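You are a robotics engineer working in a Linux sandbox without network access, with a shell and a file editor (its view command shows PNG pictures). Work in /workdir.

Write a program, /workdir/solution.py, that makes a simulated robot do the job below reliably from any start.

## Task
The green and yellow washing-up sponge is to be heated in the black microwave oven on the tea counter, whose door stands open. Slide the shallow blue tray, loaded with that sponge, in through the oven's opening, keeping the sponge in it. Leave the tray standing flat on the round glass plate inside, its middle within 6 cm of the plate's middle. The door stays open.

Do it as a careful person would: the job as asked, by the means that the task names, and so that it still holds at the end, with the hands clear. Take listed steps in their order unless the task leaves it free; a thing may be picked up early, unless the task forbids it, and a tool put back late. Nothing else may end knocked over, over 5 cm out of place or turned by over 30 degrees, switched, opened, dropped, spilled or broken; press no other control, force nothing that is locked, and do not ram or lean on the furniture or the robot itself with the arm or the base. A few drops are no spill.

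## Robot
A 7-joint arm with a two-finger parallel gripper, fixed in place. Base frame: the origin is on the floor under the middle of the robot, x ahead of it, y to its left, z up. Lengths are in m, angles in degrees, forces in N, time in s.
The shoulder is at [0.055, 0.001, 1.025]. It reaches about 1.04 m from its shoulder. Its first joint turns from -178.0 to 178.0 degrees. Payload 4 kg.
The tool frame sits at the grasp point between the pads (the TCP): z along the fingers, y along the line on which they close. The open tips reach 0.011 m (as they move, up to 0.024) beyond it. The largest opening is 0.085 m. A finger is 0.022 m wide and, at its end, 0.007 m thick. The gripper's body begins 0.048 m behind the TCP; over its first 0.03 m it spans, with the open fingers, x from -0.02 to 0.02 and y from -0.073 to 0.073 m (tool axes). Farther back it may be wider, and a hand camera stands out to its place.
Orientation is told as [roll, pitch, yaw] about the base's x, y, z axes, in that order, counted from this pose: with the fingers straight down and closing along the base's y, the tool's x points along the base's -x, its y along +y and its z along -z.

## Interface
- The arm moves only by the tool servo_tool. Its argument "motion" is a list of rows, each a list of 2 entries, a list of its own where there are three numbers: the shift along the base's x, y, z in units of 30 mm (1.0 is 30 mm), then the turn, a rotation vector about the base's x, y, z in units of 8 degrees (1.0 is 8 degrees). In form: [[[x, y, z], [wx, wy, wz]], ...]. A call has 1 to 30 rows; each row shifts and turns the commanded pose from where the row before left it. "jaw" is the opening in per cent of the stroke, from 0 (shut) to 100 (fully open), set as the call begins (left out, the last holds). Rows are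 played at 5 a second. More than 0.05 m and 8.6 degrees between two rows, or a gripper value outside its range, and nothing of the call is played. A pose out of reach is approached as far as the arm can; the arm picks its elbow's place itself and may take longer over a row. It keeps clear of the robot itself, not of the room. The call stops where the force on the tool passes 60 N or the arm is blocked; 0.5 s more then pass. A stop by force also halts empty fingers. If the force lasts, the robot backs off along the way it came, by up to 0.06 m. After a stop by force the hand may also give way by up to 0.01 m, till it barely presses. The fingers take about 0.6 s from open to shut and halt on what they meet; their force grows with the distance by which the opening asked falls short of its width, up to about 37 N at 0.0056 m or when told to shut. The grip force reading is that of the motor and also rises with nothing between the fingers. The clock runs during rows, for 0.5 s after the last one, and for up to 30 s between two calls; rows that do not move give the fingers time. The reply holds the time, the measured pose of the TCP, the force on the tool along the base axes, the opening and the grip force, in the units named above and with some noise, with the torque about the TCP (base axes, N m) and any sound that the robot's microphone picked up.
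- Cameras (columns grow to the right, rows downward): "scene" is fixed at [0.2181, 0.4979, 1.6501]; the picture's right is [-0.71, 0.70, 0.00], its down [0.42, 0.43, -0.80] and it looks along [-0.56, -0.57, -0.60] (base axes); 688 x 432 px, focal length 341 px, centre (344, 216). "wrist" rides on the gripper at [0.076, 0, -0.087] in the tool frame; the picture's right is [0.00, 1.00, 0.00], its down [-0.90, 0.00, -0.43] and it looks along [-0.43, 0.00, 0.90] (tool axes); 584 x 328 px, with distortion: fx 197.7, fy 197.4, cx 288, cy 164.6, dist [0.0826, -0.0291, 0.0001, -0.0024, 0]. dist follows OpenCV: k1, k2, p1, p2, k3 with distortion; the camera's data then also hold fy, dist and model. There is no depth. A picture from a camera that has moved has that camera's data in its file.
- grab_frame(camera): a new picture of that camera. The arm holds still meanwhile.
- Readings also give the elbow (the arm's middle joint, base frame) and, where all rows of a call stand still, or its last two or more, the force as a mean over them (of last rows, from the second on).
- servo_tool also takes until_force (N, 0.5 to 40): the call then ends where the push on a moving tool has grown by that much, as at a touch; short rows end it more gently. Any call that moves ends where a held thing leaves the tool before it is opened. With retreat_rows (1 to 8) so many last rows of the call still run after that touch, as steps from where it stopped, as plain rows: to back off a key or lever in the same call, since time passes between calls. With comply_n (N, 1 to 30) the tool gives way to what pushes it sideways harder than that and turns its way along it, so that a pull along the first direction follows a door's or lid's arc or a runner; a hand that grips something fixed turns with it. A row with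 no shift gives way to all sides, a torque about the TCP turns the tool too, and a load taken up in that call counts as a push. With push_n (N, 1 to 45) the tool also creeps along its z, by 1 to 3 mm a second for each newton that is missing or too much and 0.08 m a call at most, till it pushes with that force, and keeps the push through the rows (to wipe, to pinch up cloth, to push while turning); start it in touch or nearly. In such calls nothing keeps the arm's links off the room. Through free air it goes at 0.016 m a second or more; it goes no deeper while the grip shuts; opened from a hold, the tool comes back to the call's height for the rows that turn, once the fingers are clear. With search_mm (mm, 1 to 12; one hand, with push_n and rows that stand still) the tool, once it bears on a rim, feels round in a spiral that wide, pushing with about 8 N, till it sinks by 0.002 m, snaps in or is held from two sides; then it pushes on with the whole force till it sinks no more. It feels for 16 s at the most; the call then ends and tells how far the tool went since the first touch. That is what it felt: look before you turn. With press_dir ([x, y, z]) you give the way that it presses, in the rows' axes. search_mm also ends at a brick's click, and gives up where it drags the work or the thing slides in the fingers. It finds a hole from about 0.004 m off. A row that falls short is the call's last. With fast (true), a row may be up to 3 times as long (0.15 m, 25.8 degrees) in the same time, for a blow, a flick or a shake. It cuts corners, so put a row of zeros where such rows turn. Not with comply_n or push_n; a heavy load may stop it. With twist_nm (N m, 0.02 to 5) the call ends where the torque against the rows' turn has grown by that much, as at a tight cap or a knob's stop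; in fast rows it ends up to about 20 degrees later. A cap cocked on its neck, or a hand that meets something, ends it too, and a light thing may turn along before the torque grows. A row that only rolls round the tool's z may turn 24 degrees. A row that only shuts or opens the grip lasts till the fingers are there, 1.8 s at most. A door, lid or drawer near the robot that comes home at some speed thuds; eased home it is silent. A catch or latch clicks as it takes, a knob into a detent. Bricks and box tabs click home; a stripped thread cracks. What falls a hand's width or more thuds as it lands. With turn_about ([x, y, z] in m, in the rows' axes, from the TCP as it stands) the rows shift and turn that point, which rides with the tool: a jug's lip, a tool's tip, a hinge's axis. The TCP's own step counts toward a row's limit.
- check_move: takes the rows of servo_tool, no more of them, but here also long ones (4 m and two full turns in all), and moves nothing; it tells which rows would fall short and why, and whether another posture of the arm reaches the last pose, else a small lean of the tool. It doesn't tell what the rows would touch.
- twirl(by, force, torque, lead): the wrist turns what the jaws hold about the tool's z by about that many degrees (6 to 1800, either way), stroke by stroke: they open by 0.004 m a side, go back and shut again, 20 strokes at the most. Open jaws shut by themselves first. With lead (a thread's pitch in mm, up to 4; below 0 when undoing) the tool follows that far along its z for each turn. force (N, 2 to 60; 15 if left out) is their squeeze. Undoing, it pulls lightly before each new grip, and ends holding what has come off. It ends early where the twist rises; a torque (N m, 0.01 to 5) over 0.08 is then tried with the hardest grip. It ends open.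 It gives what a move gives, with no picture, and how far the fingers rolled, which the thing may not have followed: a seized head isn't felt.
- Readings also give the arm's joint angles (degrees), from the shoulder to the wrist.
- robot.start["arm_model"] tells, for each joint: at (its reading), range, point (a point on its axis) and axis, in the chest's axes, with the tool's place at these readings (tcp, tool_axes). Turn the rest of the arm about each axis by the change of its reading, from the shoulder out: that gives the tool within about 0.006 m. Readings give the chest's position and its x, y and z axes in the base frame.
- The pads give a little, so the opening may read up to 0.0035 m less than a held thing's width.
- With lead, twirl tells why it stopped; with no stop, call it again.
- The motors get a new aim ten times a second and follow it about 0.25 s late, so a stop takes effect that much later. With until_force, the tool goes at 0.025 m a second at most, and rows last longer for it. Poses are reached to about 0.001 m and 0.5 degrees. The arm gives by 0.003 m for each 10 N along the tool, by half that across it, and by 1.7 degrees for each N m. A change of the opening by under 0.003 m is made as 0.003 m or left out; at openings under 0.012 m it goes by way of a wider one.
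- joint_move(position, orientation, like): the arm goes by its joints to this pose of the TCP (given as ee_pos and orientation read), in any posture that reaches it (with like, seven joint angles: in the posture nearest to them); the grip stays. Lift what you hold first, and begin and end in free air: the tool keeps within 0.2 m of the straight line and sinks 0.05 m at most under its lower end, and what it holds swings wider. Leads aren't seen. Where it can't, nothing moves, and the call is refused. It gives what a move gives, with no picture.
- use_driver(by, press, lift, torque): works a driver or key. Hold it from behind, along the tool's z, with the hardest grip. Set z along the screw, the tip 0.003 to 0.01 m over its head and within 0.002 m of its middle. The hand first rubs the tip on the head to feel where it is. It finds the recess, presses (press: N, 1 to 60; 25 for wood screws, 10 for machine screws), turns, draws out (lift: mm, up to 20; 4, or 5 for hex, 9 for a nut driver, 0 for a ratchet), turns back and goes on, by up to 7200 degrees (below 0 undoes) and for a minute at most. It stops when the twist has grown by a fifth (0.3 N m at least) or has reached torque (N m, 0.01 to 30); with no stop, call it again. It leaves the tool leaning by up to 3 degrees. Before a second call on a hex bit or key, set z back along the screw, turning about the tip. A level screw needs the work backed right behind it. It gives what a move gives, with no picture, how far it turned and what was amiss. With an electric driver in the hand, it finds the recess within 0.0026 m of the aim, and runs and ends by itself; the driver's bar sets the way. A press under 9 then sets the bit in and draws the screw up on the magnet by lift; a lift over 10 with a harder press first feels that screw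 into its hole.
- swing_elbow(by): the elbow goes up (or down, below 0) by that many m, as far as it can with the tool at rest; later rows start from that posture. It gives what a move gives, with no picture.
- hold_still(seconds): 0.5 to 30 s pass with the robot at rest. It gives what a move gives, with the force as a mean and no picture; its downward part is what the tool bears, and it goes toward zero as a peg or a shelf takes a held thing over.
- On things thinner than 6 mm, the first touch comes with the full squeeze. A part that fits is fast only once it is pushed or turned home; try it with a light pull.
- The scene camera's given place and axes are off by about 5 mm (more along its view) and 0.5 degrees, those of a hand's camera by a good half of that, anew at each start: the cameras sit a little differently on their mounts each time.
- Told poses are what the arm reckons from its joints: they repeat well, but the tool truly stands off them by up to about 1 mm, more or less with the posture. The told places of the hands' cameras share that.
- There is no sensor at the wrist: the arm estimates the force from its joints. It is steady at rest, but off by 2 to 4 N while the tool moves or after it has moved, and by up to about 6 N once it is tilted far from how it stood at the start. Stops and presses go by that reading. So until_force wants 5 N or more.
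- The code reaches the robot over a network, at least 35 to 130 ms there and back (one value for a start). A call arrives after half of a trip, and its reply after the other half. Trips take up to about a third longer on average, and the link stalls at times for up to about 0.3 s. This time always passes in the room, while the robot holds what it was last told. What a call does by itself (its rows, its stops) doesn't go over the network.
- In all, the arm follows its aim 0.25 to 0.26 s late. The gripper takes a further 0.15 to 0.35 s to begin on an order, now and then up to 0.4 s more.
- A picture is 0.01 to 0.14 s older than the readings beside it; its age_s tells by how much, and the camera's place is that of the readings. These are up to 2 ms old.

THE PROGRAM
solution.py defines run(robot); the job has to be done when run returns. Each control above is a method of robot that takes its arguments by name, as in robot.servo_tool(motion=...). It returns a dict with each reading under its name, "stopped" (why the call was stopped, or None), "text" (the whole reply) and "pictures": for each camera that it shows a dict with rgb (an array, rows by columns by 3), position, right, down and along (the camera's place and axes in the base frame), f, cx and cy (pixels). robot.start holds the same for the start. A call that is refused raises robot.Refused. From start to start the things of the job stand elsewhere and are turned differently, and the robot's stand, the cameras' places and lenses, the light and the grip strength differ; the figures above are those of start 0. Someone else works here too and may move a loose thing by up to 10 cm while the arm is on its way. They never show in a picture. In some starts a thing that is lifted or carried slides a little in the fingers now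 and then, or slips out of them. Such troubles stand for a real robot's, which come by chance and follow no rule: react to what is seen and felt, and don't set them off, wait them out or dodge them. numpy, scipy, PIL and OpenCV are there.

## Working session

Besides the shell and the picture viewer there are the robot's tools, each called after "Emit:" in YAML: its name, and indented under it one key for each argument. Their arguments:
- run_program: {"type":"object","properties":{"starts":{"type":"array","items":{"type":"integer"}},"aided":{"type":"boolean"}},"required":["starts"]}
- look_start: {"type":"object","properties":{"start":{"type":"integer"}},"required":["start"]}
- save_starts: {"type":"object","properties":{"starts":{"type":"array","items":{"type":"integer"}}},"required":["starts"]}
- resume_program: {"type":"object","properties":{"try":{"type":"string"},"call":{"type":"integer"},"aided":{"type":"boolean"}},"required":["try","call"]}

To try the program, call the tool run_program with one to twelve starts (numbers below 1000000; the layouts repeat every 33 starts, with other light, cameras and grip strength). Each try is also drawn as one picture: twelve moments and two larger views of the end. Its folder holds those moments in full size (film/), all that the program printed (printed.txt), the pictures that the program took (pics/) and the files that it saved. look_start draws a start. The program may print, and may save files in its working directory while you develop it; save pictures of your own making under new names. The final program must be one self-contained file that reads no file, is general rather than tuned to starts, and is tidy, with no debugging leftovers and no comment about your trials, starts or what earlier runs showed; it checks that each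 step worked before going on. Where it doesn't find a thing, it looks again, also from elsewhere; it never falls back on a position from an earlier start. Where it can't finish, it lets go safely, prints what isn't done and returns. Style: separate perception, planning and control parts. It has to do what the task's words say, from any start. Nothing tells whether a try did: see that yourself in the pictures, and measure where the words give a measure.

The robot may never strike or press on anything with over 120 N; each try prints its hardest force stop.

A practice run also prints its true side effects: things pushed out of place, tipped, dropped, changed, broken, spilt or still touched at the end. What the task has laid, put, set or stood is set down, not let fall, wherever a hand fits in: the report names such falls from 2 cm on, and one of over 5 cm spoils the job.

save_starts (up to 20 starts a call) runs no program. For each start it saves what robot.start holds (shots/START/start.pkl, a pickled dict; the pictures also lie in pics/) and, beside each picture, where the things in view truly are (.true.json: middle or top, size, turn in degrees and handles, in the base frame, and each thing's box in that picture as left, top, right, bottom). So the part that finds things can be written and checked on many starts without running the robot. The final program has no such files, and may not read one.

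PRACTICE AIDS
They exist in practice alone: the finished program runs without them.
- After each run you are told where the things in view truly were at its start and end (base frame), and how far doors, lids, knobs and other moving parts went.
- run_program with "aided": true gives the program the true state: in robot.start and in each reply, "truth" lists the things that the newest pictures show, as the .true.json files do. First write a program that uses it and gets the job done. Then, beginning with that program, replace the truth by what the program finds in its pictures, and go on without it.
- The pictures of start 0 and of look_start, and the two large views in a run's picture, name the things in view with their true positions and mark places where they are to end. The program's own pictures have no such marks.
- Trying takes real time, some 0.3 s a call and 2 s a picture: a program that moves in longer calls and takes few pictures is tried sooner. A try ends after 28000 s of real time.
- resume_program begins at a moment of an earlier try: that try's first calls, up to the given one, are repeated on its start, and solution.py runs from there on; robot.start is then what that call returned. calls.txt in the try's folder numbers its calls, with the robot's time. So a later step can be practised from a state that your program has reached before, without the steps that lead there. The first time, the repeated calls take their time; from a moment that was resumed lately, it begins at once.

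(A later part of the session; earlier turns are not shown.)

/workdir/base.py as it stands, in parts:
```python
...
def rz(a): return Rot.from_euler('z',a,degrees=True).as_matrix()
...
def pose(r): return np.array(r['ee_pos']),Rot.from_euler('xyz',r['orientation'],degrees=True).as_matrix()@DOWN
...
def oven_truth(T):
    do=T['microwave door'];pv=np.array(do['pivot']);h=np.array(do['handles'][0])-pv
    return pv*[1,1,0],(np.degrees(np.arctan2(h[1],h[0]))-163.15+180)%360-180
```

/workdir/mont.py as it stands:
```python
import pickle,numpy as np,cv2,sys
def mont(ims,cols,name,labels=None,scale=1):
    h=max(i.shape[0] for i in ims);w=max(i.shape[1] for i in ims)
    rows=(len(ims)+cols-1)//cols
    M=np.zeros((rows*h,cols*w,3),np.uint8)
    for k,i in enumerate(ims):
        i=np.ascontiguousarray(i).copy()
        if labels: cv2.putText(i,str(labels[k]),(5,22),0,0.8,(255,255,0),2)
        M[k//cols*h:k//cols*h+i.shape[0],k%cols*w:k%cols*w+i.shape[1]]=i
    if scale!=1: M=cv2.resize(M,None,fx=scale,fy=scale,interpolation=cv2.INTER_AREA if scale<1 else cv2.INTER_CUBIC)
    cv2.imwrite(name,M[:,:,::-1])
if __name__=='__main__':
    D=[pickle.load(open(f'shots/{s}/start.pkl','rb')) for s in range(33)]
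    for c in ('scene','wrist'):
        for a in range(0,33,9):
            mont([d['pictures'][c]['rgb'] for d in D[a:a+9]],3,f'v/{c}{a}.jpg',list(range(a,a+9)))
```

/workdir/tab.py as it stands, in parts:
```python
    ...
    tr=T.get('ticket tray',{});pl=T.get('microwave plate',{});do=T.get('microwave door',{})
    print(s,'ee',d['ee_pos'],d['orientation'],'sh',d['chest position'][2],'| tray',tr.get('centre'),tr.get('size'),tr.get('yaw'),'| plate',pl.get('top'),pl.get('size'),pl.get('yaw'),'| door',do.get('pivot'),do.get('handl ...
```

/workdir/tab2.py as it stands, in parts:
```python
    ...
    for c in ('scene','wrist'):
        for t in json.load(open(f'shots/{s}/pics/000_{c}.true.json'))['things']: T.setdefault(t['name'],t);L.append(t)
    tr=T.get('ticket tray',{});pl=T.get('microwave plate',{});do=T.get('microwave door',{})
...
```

View /workdir/v/wrist.jpg

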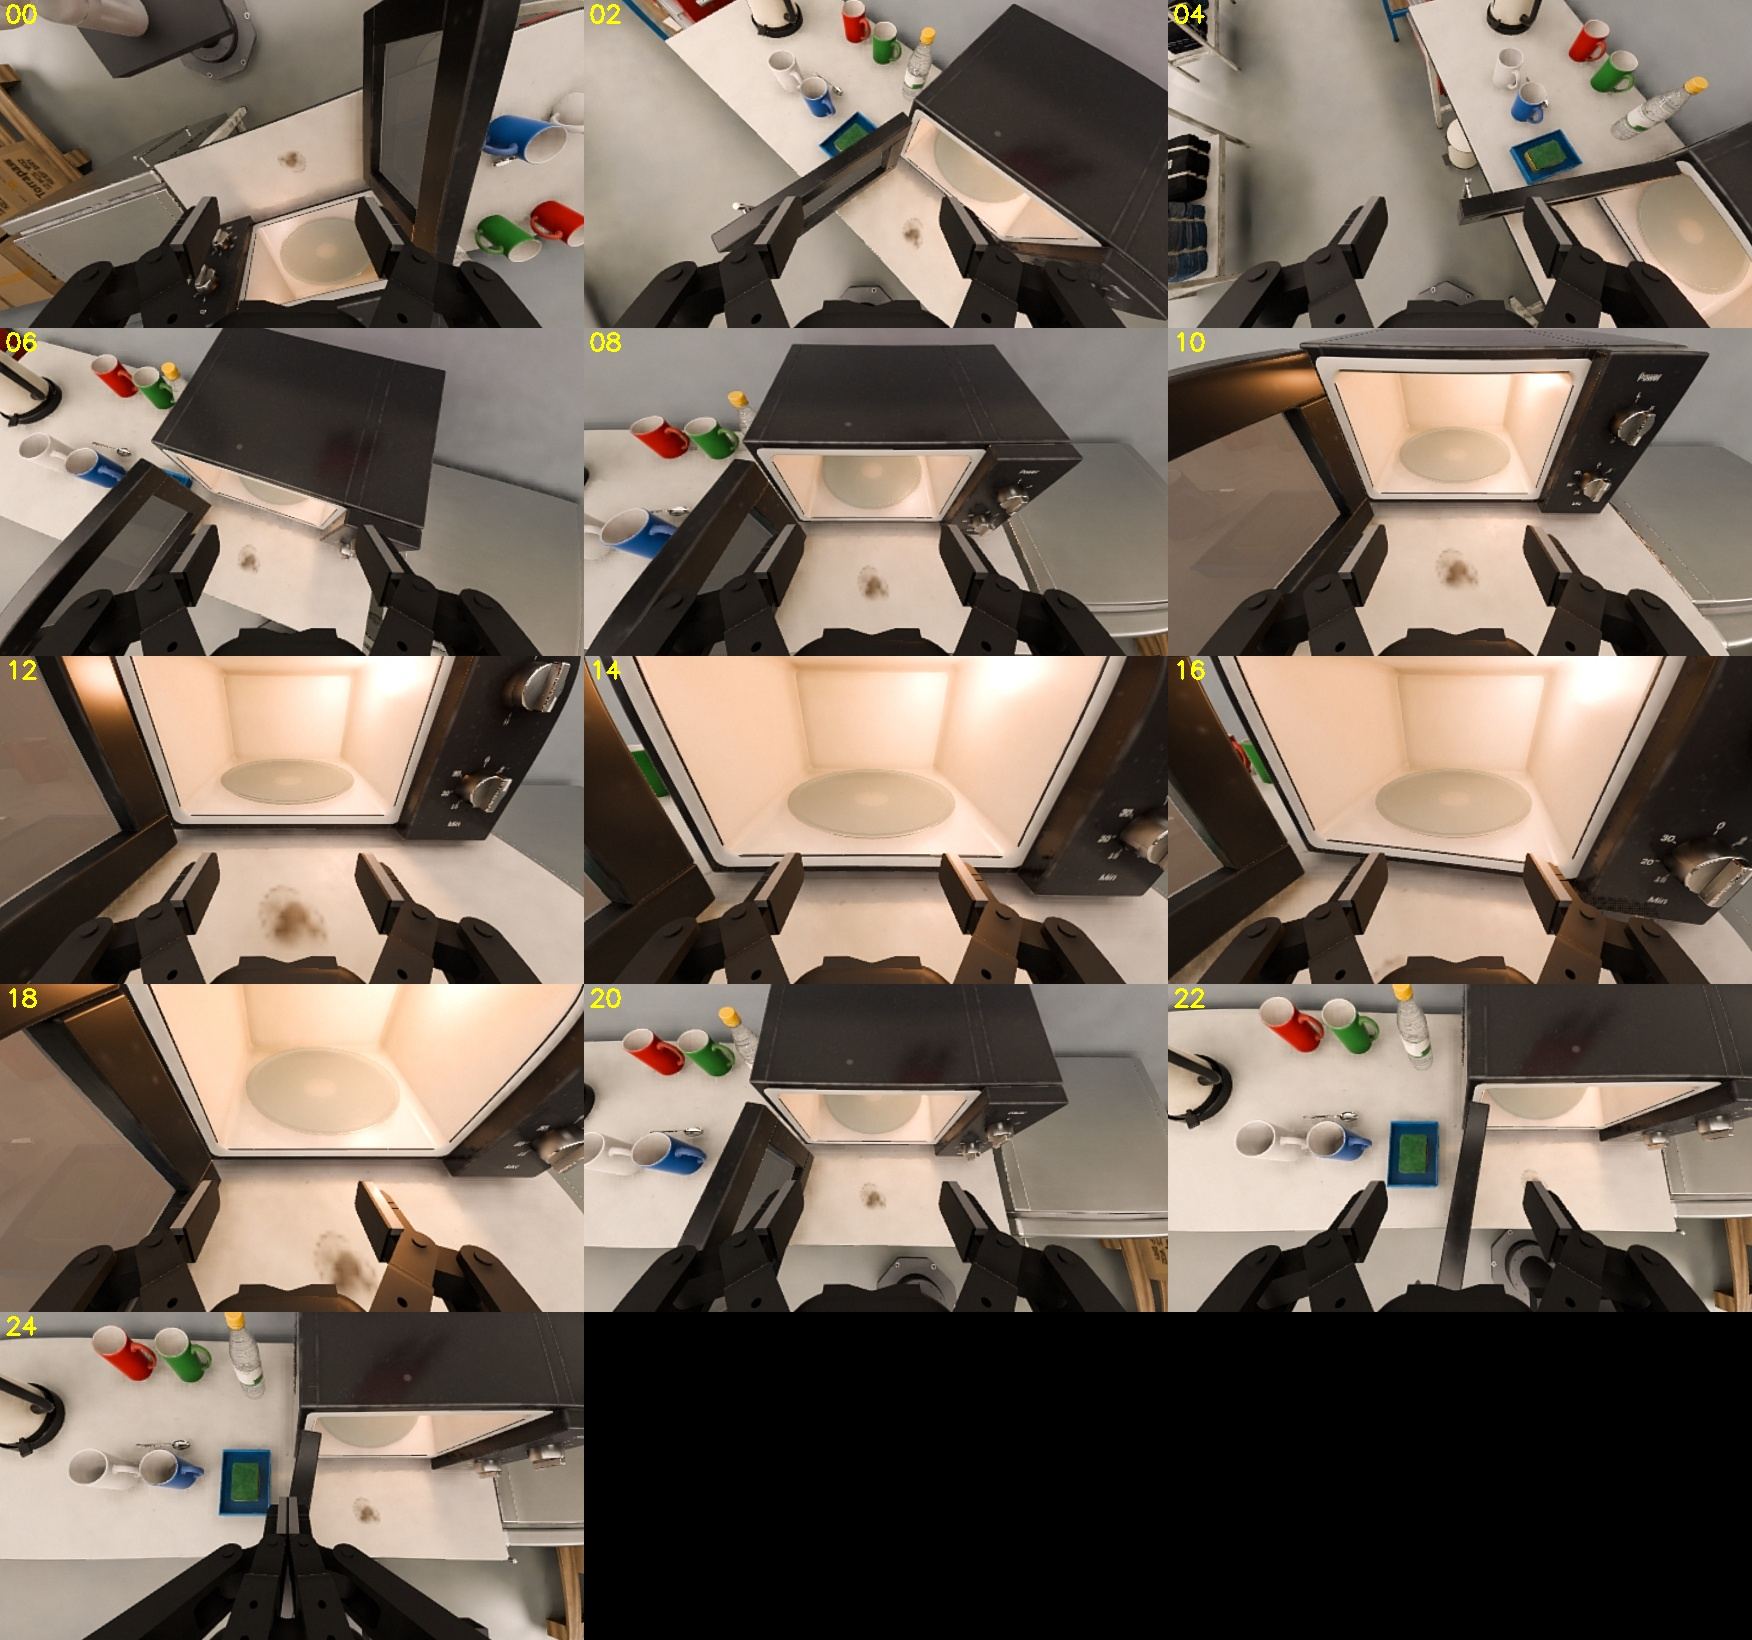

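View /workdir/v/scene.jpg

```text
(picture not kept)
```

```bash
cd /workdir; cat > geo.py <<'E'
from base import *
import json
class Cam:
    def __init__(s,p,o=None,yaw=0):
        s.rgb=p['rgb'];s.c=np.array(p['position'],float);s.R=np.array([p['right'],p['down'],p['along']],float)
        if o is not None: s.c=rz(-yaw)@(s.c-o);s.R=s.R@rz(yaw)
        s.K=np.array([[p['f'],0,p['cx']],[0,p.get('fy',p['f']),p['cy']],[0,0,1.]]);s.d=np.array(p.get('dist',np.zeros(5)),float)
    def ray(s,uv):
        n=cv2.undistortPoints(np.array(uv,float).reshape(-1,1,2),s.K,s.d).reshape(-1,2)
        r=np.c_[n,np.ones(len(n))]@s.R;return r/np.linalg.norm(r,axis=1)[:,None]
    def proj(s,P):
        q=(np.array(P,float)-s.c)@s.R.T;z=np.maximum(q[...,2],1e-3);x=q[...,0]/z;y=q[...,1]/z;r=np.minimum(x*x+y*y,3.2);k1,k2,p1,p2,_=s.d
        g=1+k1*r+k2*r*r
        return np.stack([(x*g+2*p1*x*y+p2*(r+2*x*x))*s.K[0,0]+s.K[0,2],(y*g+p1*(r+2*y*y)+2*p2*x*y)*s.K[1,1]+s.K[1,2]],-1)
def tri(obs):
    A=np.zeros((3,3));b=np.zeros(3)
    for c,uv in obs:
        r=c.ray(uv)[0];M=np.eye(3)-np.outer(r,r);A+=M;b+=M@c.c
    p=np.linalg.solve(A,b);return p,np.array([np.linalg.norm(c.proj(p)-uv) for c,uv in obs]).round(1)
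def load(d,n,frame=True):
    p=pickle.load(open(f'{d}/snap{n:02d}.pkl','rb'));c=Cam(p,*oven_truth(p['truth'])) if frame else Cam(p);c.p=p;return c
def truth(s):
    T={}
    for c in ('scene','wrist'):
        for t in json.load(open(f'shots/{s}/pics/000_{c}.true.json'))['things']: T.setdefault(t['name'],t)
    return T
def ortho(c,org,ax,ay,ra,rb,res=.001,grid=.05):
    a=np.arange(ra[0],ra[1],res*np.sign(ra[1]-ra[0]));b=np.arange(rb[0],rb[1],res*np.sign(rb[1]-rb[0]))
    P=np.array(org)+a[None,:,None]*np.array(ax)+b[:,None,None]*np.array(ay)
    uv=c.proj(P).astype(np.float32);im=cv2.remap(np.ascontiguousarray(c.rgb),uv[...,0],uv[...,1],cv2.INTER_CUBIC)
    g=im.copy()
    for k in range(-100,200):
        v=k*grid
        if min(ra)<v<max(ra): i=int(round(abs(v-ra[0])/res));cv2.line(g,(i,0),(i,9999),(0,255,255));cv2.putText(im,'%g'%round(v,3),(i+2,12),0,.4,(255,0,0));cv2.putText(g,'%g'%round(v,3),(i+2,12),0,.4,(255,0,0))
        if min(rb)<v<max(rb): i=int(round(abs(v-rb[0])/res));cv2.line(g,(0,i),(9999,i),(0,255,255));cv2.putText(im,'%g'%round(v,3),(2,i-2),0,.4,(255,0,0));cv2.putText(g,'%g'%round(v,3),(2,i-2),0,.4,(255,0,0))
    return (im*.7+g*.3).astype(np.uint8)
E
cat > g1.py <<'E'
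from geo import *
C={n:load('runs/004_start10',n) for n in range(0,26,2)}
def T(name,*pts):
    obs=[]
    for x,y in pts:
        k=int(y//328)*3+int(x//584);obs.append((C[2*k],(x%584,y%328)))
    print(name,*tri(obs))
T('top back left',(1014,4),(795,345))
T('top back right',(445,371),(993,345))
T('top front left',(912,104),(152,442),(744,441),(750,1083),(1468,1078))
T('panel top right',(1082,458),(1709,353),(1068,1101))
T('panel bot right',(1600,512),(491,839),(972,1156))
T('panel bot left',(1541,512),(411,839),(1030,894),(936,1156),(449,1177))
T('open top left',(773,455),(1335,372),(776,1096))
T('open top right',(972,456),(1574,372),(972,1096))
T('open bot left',(1378,493),(187,815),(738,856),(227,1149))
T('open bot right',(1532,493),(390,815),(1006,856),(436,1149))
T('door top hinge in',(757,463),(764,1105),(1489,1103),(153,465))
T('door top hinge out',(746,459),(747,1102),(1472,1102),(146,459),(897,113))
T('door top end out',(711,237),(1458,199))
T('cav back top l',(228,674),(797,673),(1396,677))
T('cav back top r',(353,674),(951,673),(1545,674))
T('plate c',(1455,454),(287,779),(871,799),(322,1086))
T('counter corner',(1675,1231),(508,1559),(140,158))
T('bottle',(927,33),(1697,82),(730,1013))
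T('handle top',(736,206),(1467,181))
E
python3 g1.py; cat > g2.py <<'E'
from geo import *
from mont import mont
C={n:load('runs/004_start10',n) for n in range(0,26,2)}
mont([ortho(C[10],[.02,0,0],[0,1,0],[0,0,1],(.15,-.55),(1.3,.7)),ortho(C[8],[.02,0,0],[0,1,0],[0,0,1],(.15,-.55),(1.3,.7)),
ortho(C[6],[0,0,1.17],[0,1,0],[1,0,0],(.15,-.55),(.42,-.4)),ortho(C[2],[0,0,1.17],[0,1,0],[1,0,0],(.15,-.55),(.42,-.4))],2,'v/a.jpg')
E
python3 g2.py
```

```text
top back left [ 0.363  -0.0002  1.1628] [1.9 1.4]
top back right [ 0.3534 -0.4534  1.1651] [0.2 0.2]
top front left [0.0338 0.0012 1.1638] [4.4 1.1 2.8 0.6 0.9]
panel top right [ 0.0038 -0.4524  1.1634] [0.7 1.2 0.4]
panel bot right [-0.0071 -0.4379  0.9271] [1.8 6.9 3.6]
panel bot left [ 0.0031 -0.3448  0.9144] [1.1 6.7 4.8 0.7 4.3]
open top left [ 0.0308 -0.0293  1.1423] [1.9 1.7 2.5]
open top right [ 0.0303 -0.3311  1.1422] [1.4 2.6 3.1]
open bot left [ 0.0361 -0.0298  0.937 ] [1.6 1.2 2.9 1.4]
open bot right [ 0.039  -0.3323  0.9332] [0.3 2.7 1.  3.1]
door top hinge in [-0.0022 -0.0257  1.1648] [2.9 0.5 0.6 1.8]
door top hinge out [ 0.0037 -0.0002  1.1589] [8.4 2.5 2.5 1.1 6.9]
door top end out [-0.3386  0.0651  1.1591] [0.8 0.7]
cav back top l [ 0.2546 -0.0655  1.1228] [2.2 2.5 0.5]
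cav back top r [ 0.2882 -0.3143  1.1268] [1.5 2.6 1.1]
plate c [ 0.1695 -0.1788  0.9485] [0.3 0.3 1.5 1.7]
counter corner [-0.2316 -0.6095  0.7867] [1.2 0.4 1.3]
bottle [0.2583 0.1251 1.0948] [1.8 1.  1.9]
handle top [-0.307   0.0975  1.1194] [0.9 0.9]
```

View /workdir/v/a.jpg

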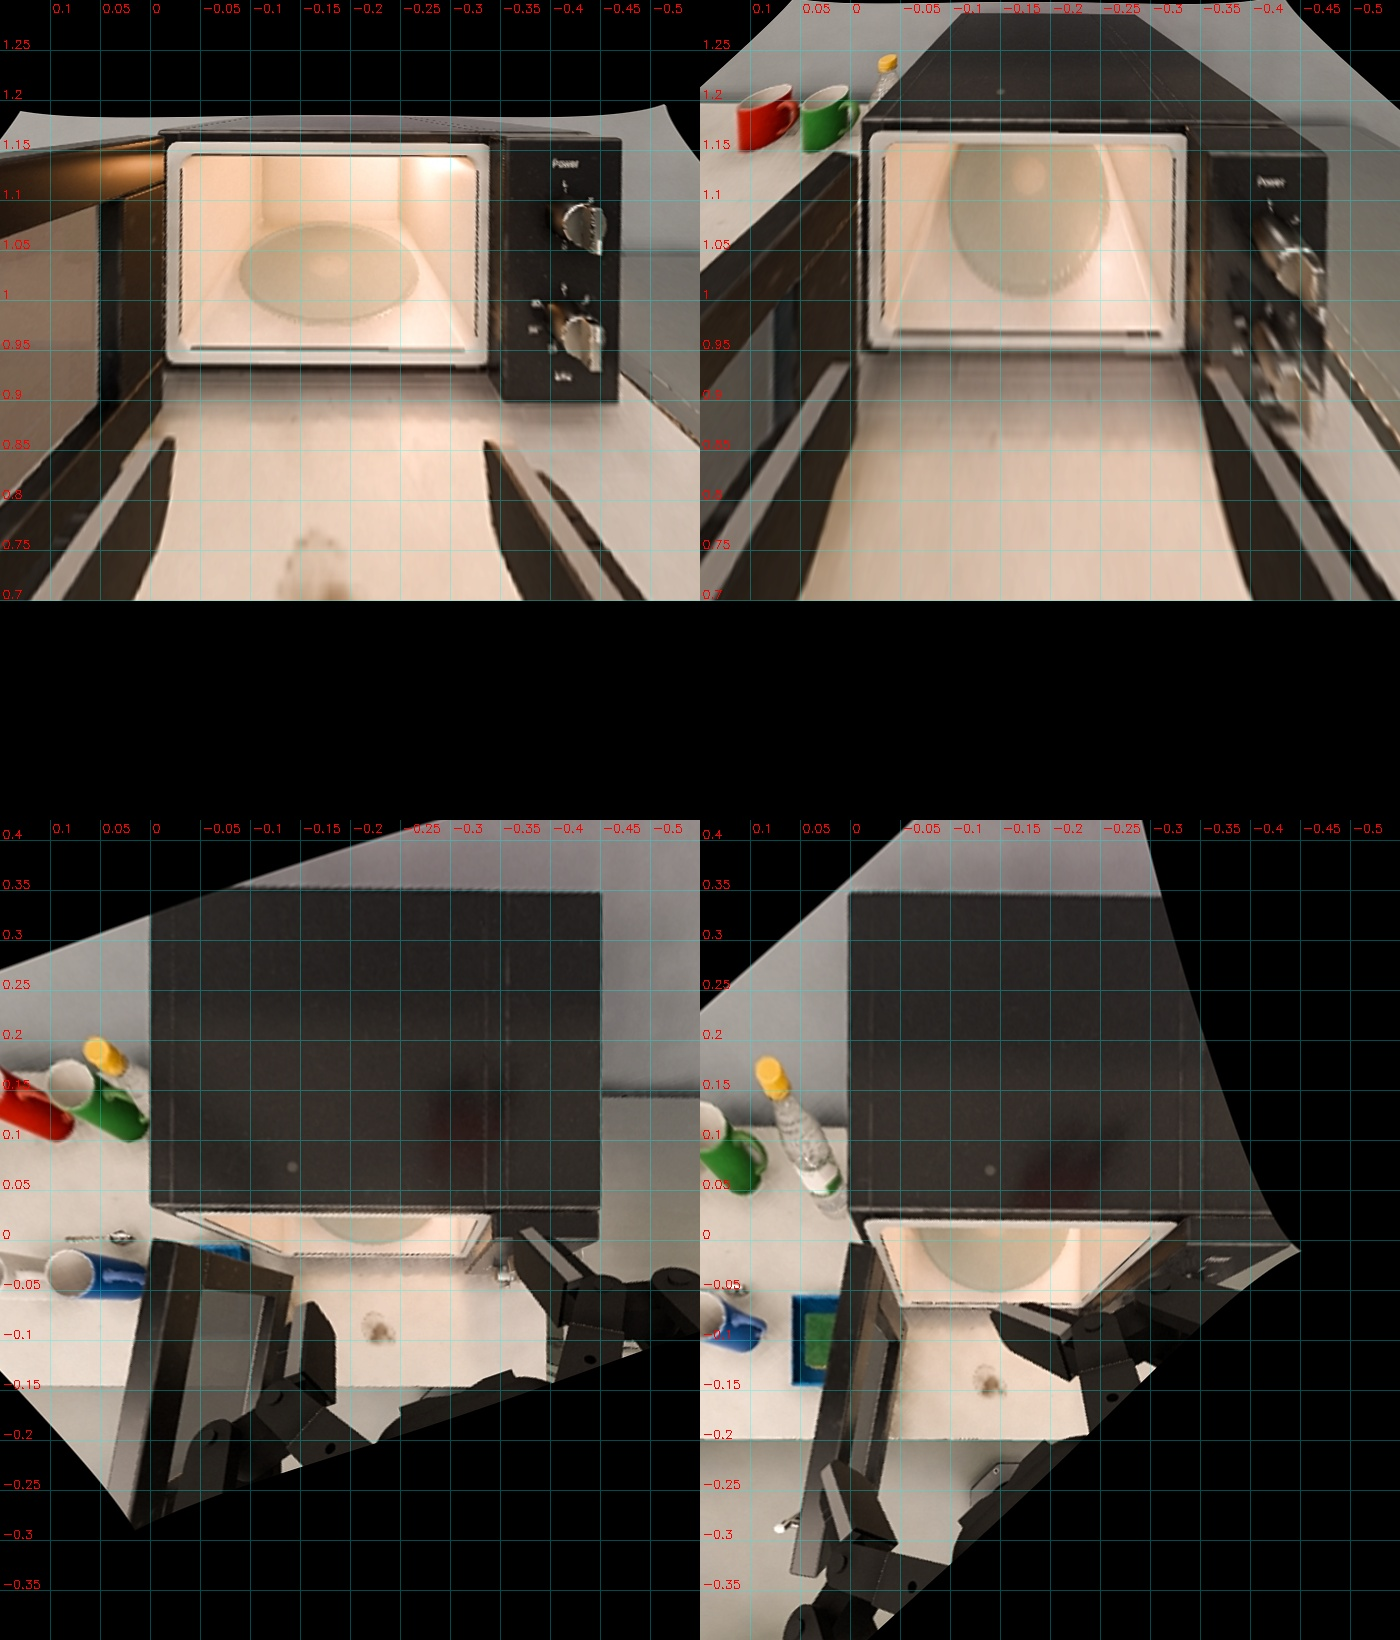

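```bash
cd /workdir; cat > g3.py <<'E'
from geo import *
from mont import mont
ims=[]
for s in (7,24,0):
    d=pickle.load(open(f'shots/{s}/start.pkl','rb'));c=Cam(d['pictures']['scene']);p,R=pose(d)
    ims.append(ortho(c,p,R[:,0],R[:,2],(-.12,.16),(-.3,.05),.0005,.02));print((c.c-p)@R)
C={n:load('runs/004_start10',n) for n in range(0,26,2)}
ims.append(ortho(C[18],[0,0,.952],[0,1,0],[1,0,0],(0,-.36),(.38,0),.00065))
ims.append(ortho(C[22],[0,0,.9],[0,1,0],[1,0,0],(.6,-.6),(.5,-.4),.0022,.1))
d=pickle.load(open(f'shots/24/start.pkl','rb'));c=Cam(d['pictures']['scene'],*oven_truth(truth(24)))
ims.append(ortho(c,[-.093,.16,.93],[0,1,0],[1,0,0],(.1,-.1),(.12,-.12),.00036,.02))
mont(ims,3,'v/a.jpg')
S={s:Cam(pickle.load(open(f'shots/{s}/start.pkl','rb'))['pictures']['scene']) for s in range(9)}
def T(name,*pts):
    print(name,*tri([(S[int(y//432)*3+int(x//688)],(x%688,y%432)) for x,y in pts]))
T('mast foot',(336,405),(1050,408),(1739,320),(391,758),(366,1129))
T('mast top',(322,50),(1060,103),(1277,537))
T('head front',(228,108),(1005,145),(1197,566))
E
python3 g3.py
```

```text
[ 0.0218  0.2106 -0.2608]
[ 0.1191  0.3133 -0.3766]
[-0.2419  0.8742 -0.5374]
mast foot [-0.0237  0.2077  0.8476] [10.8 54.4  9.8 15.9 14. ]
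mast top [-0.0296  0.2089  1.5732] [4.2 5.2 6.8]
head front [0.047  0.1474 1.5216] [3.7 6.4 4.6]
```

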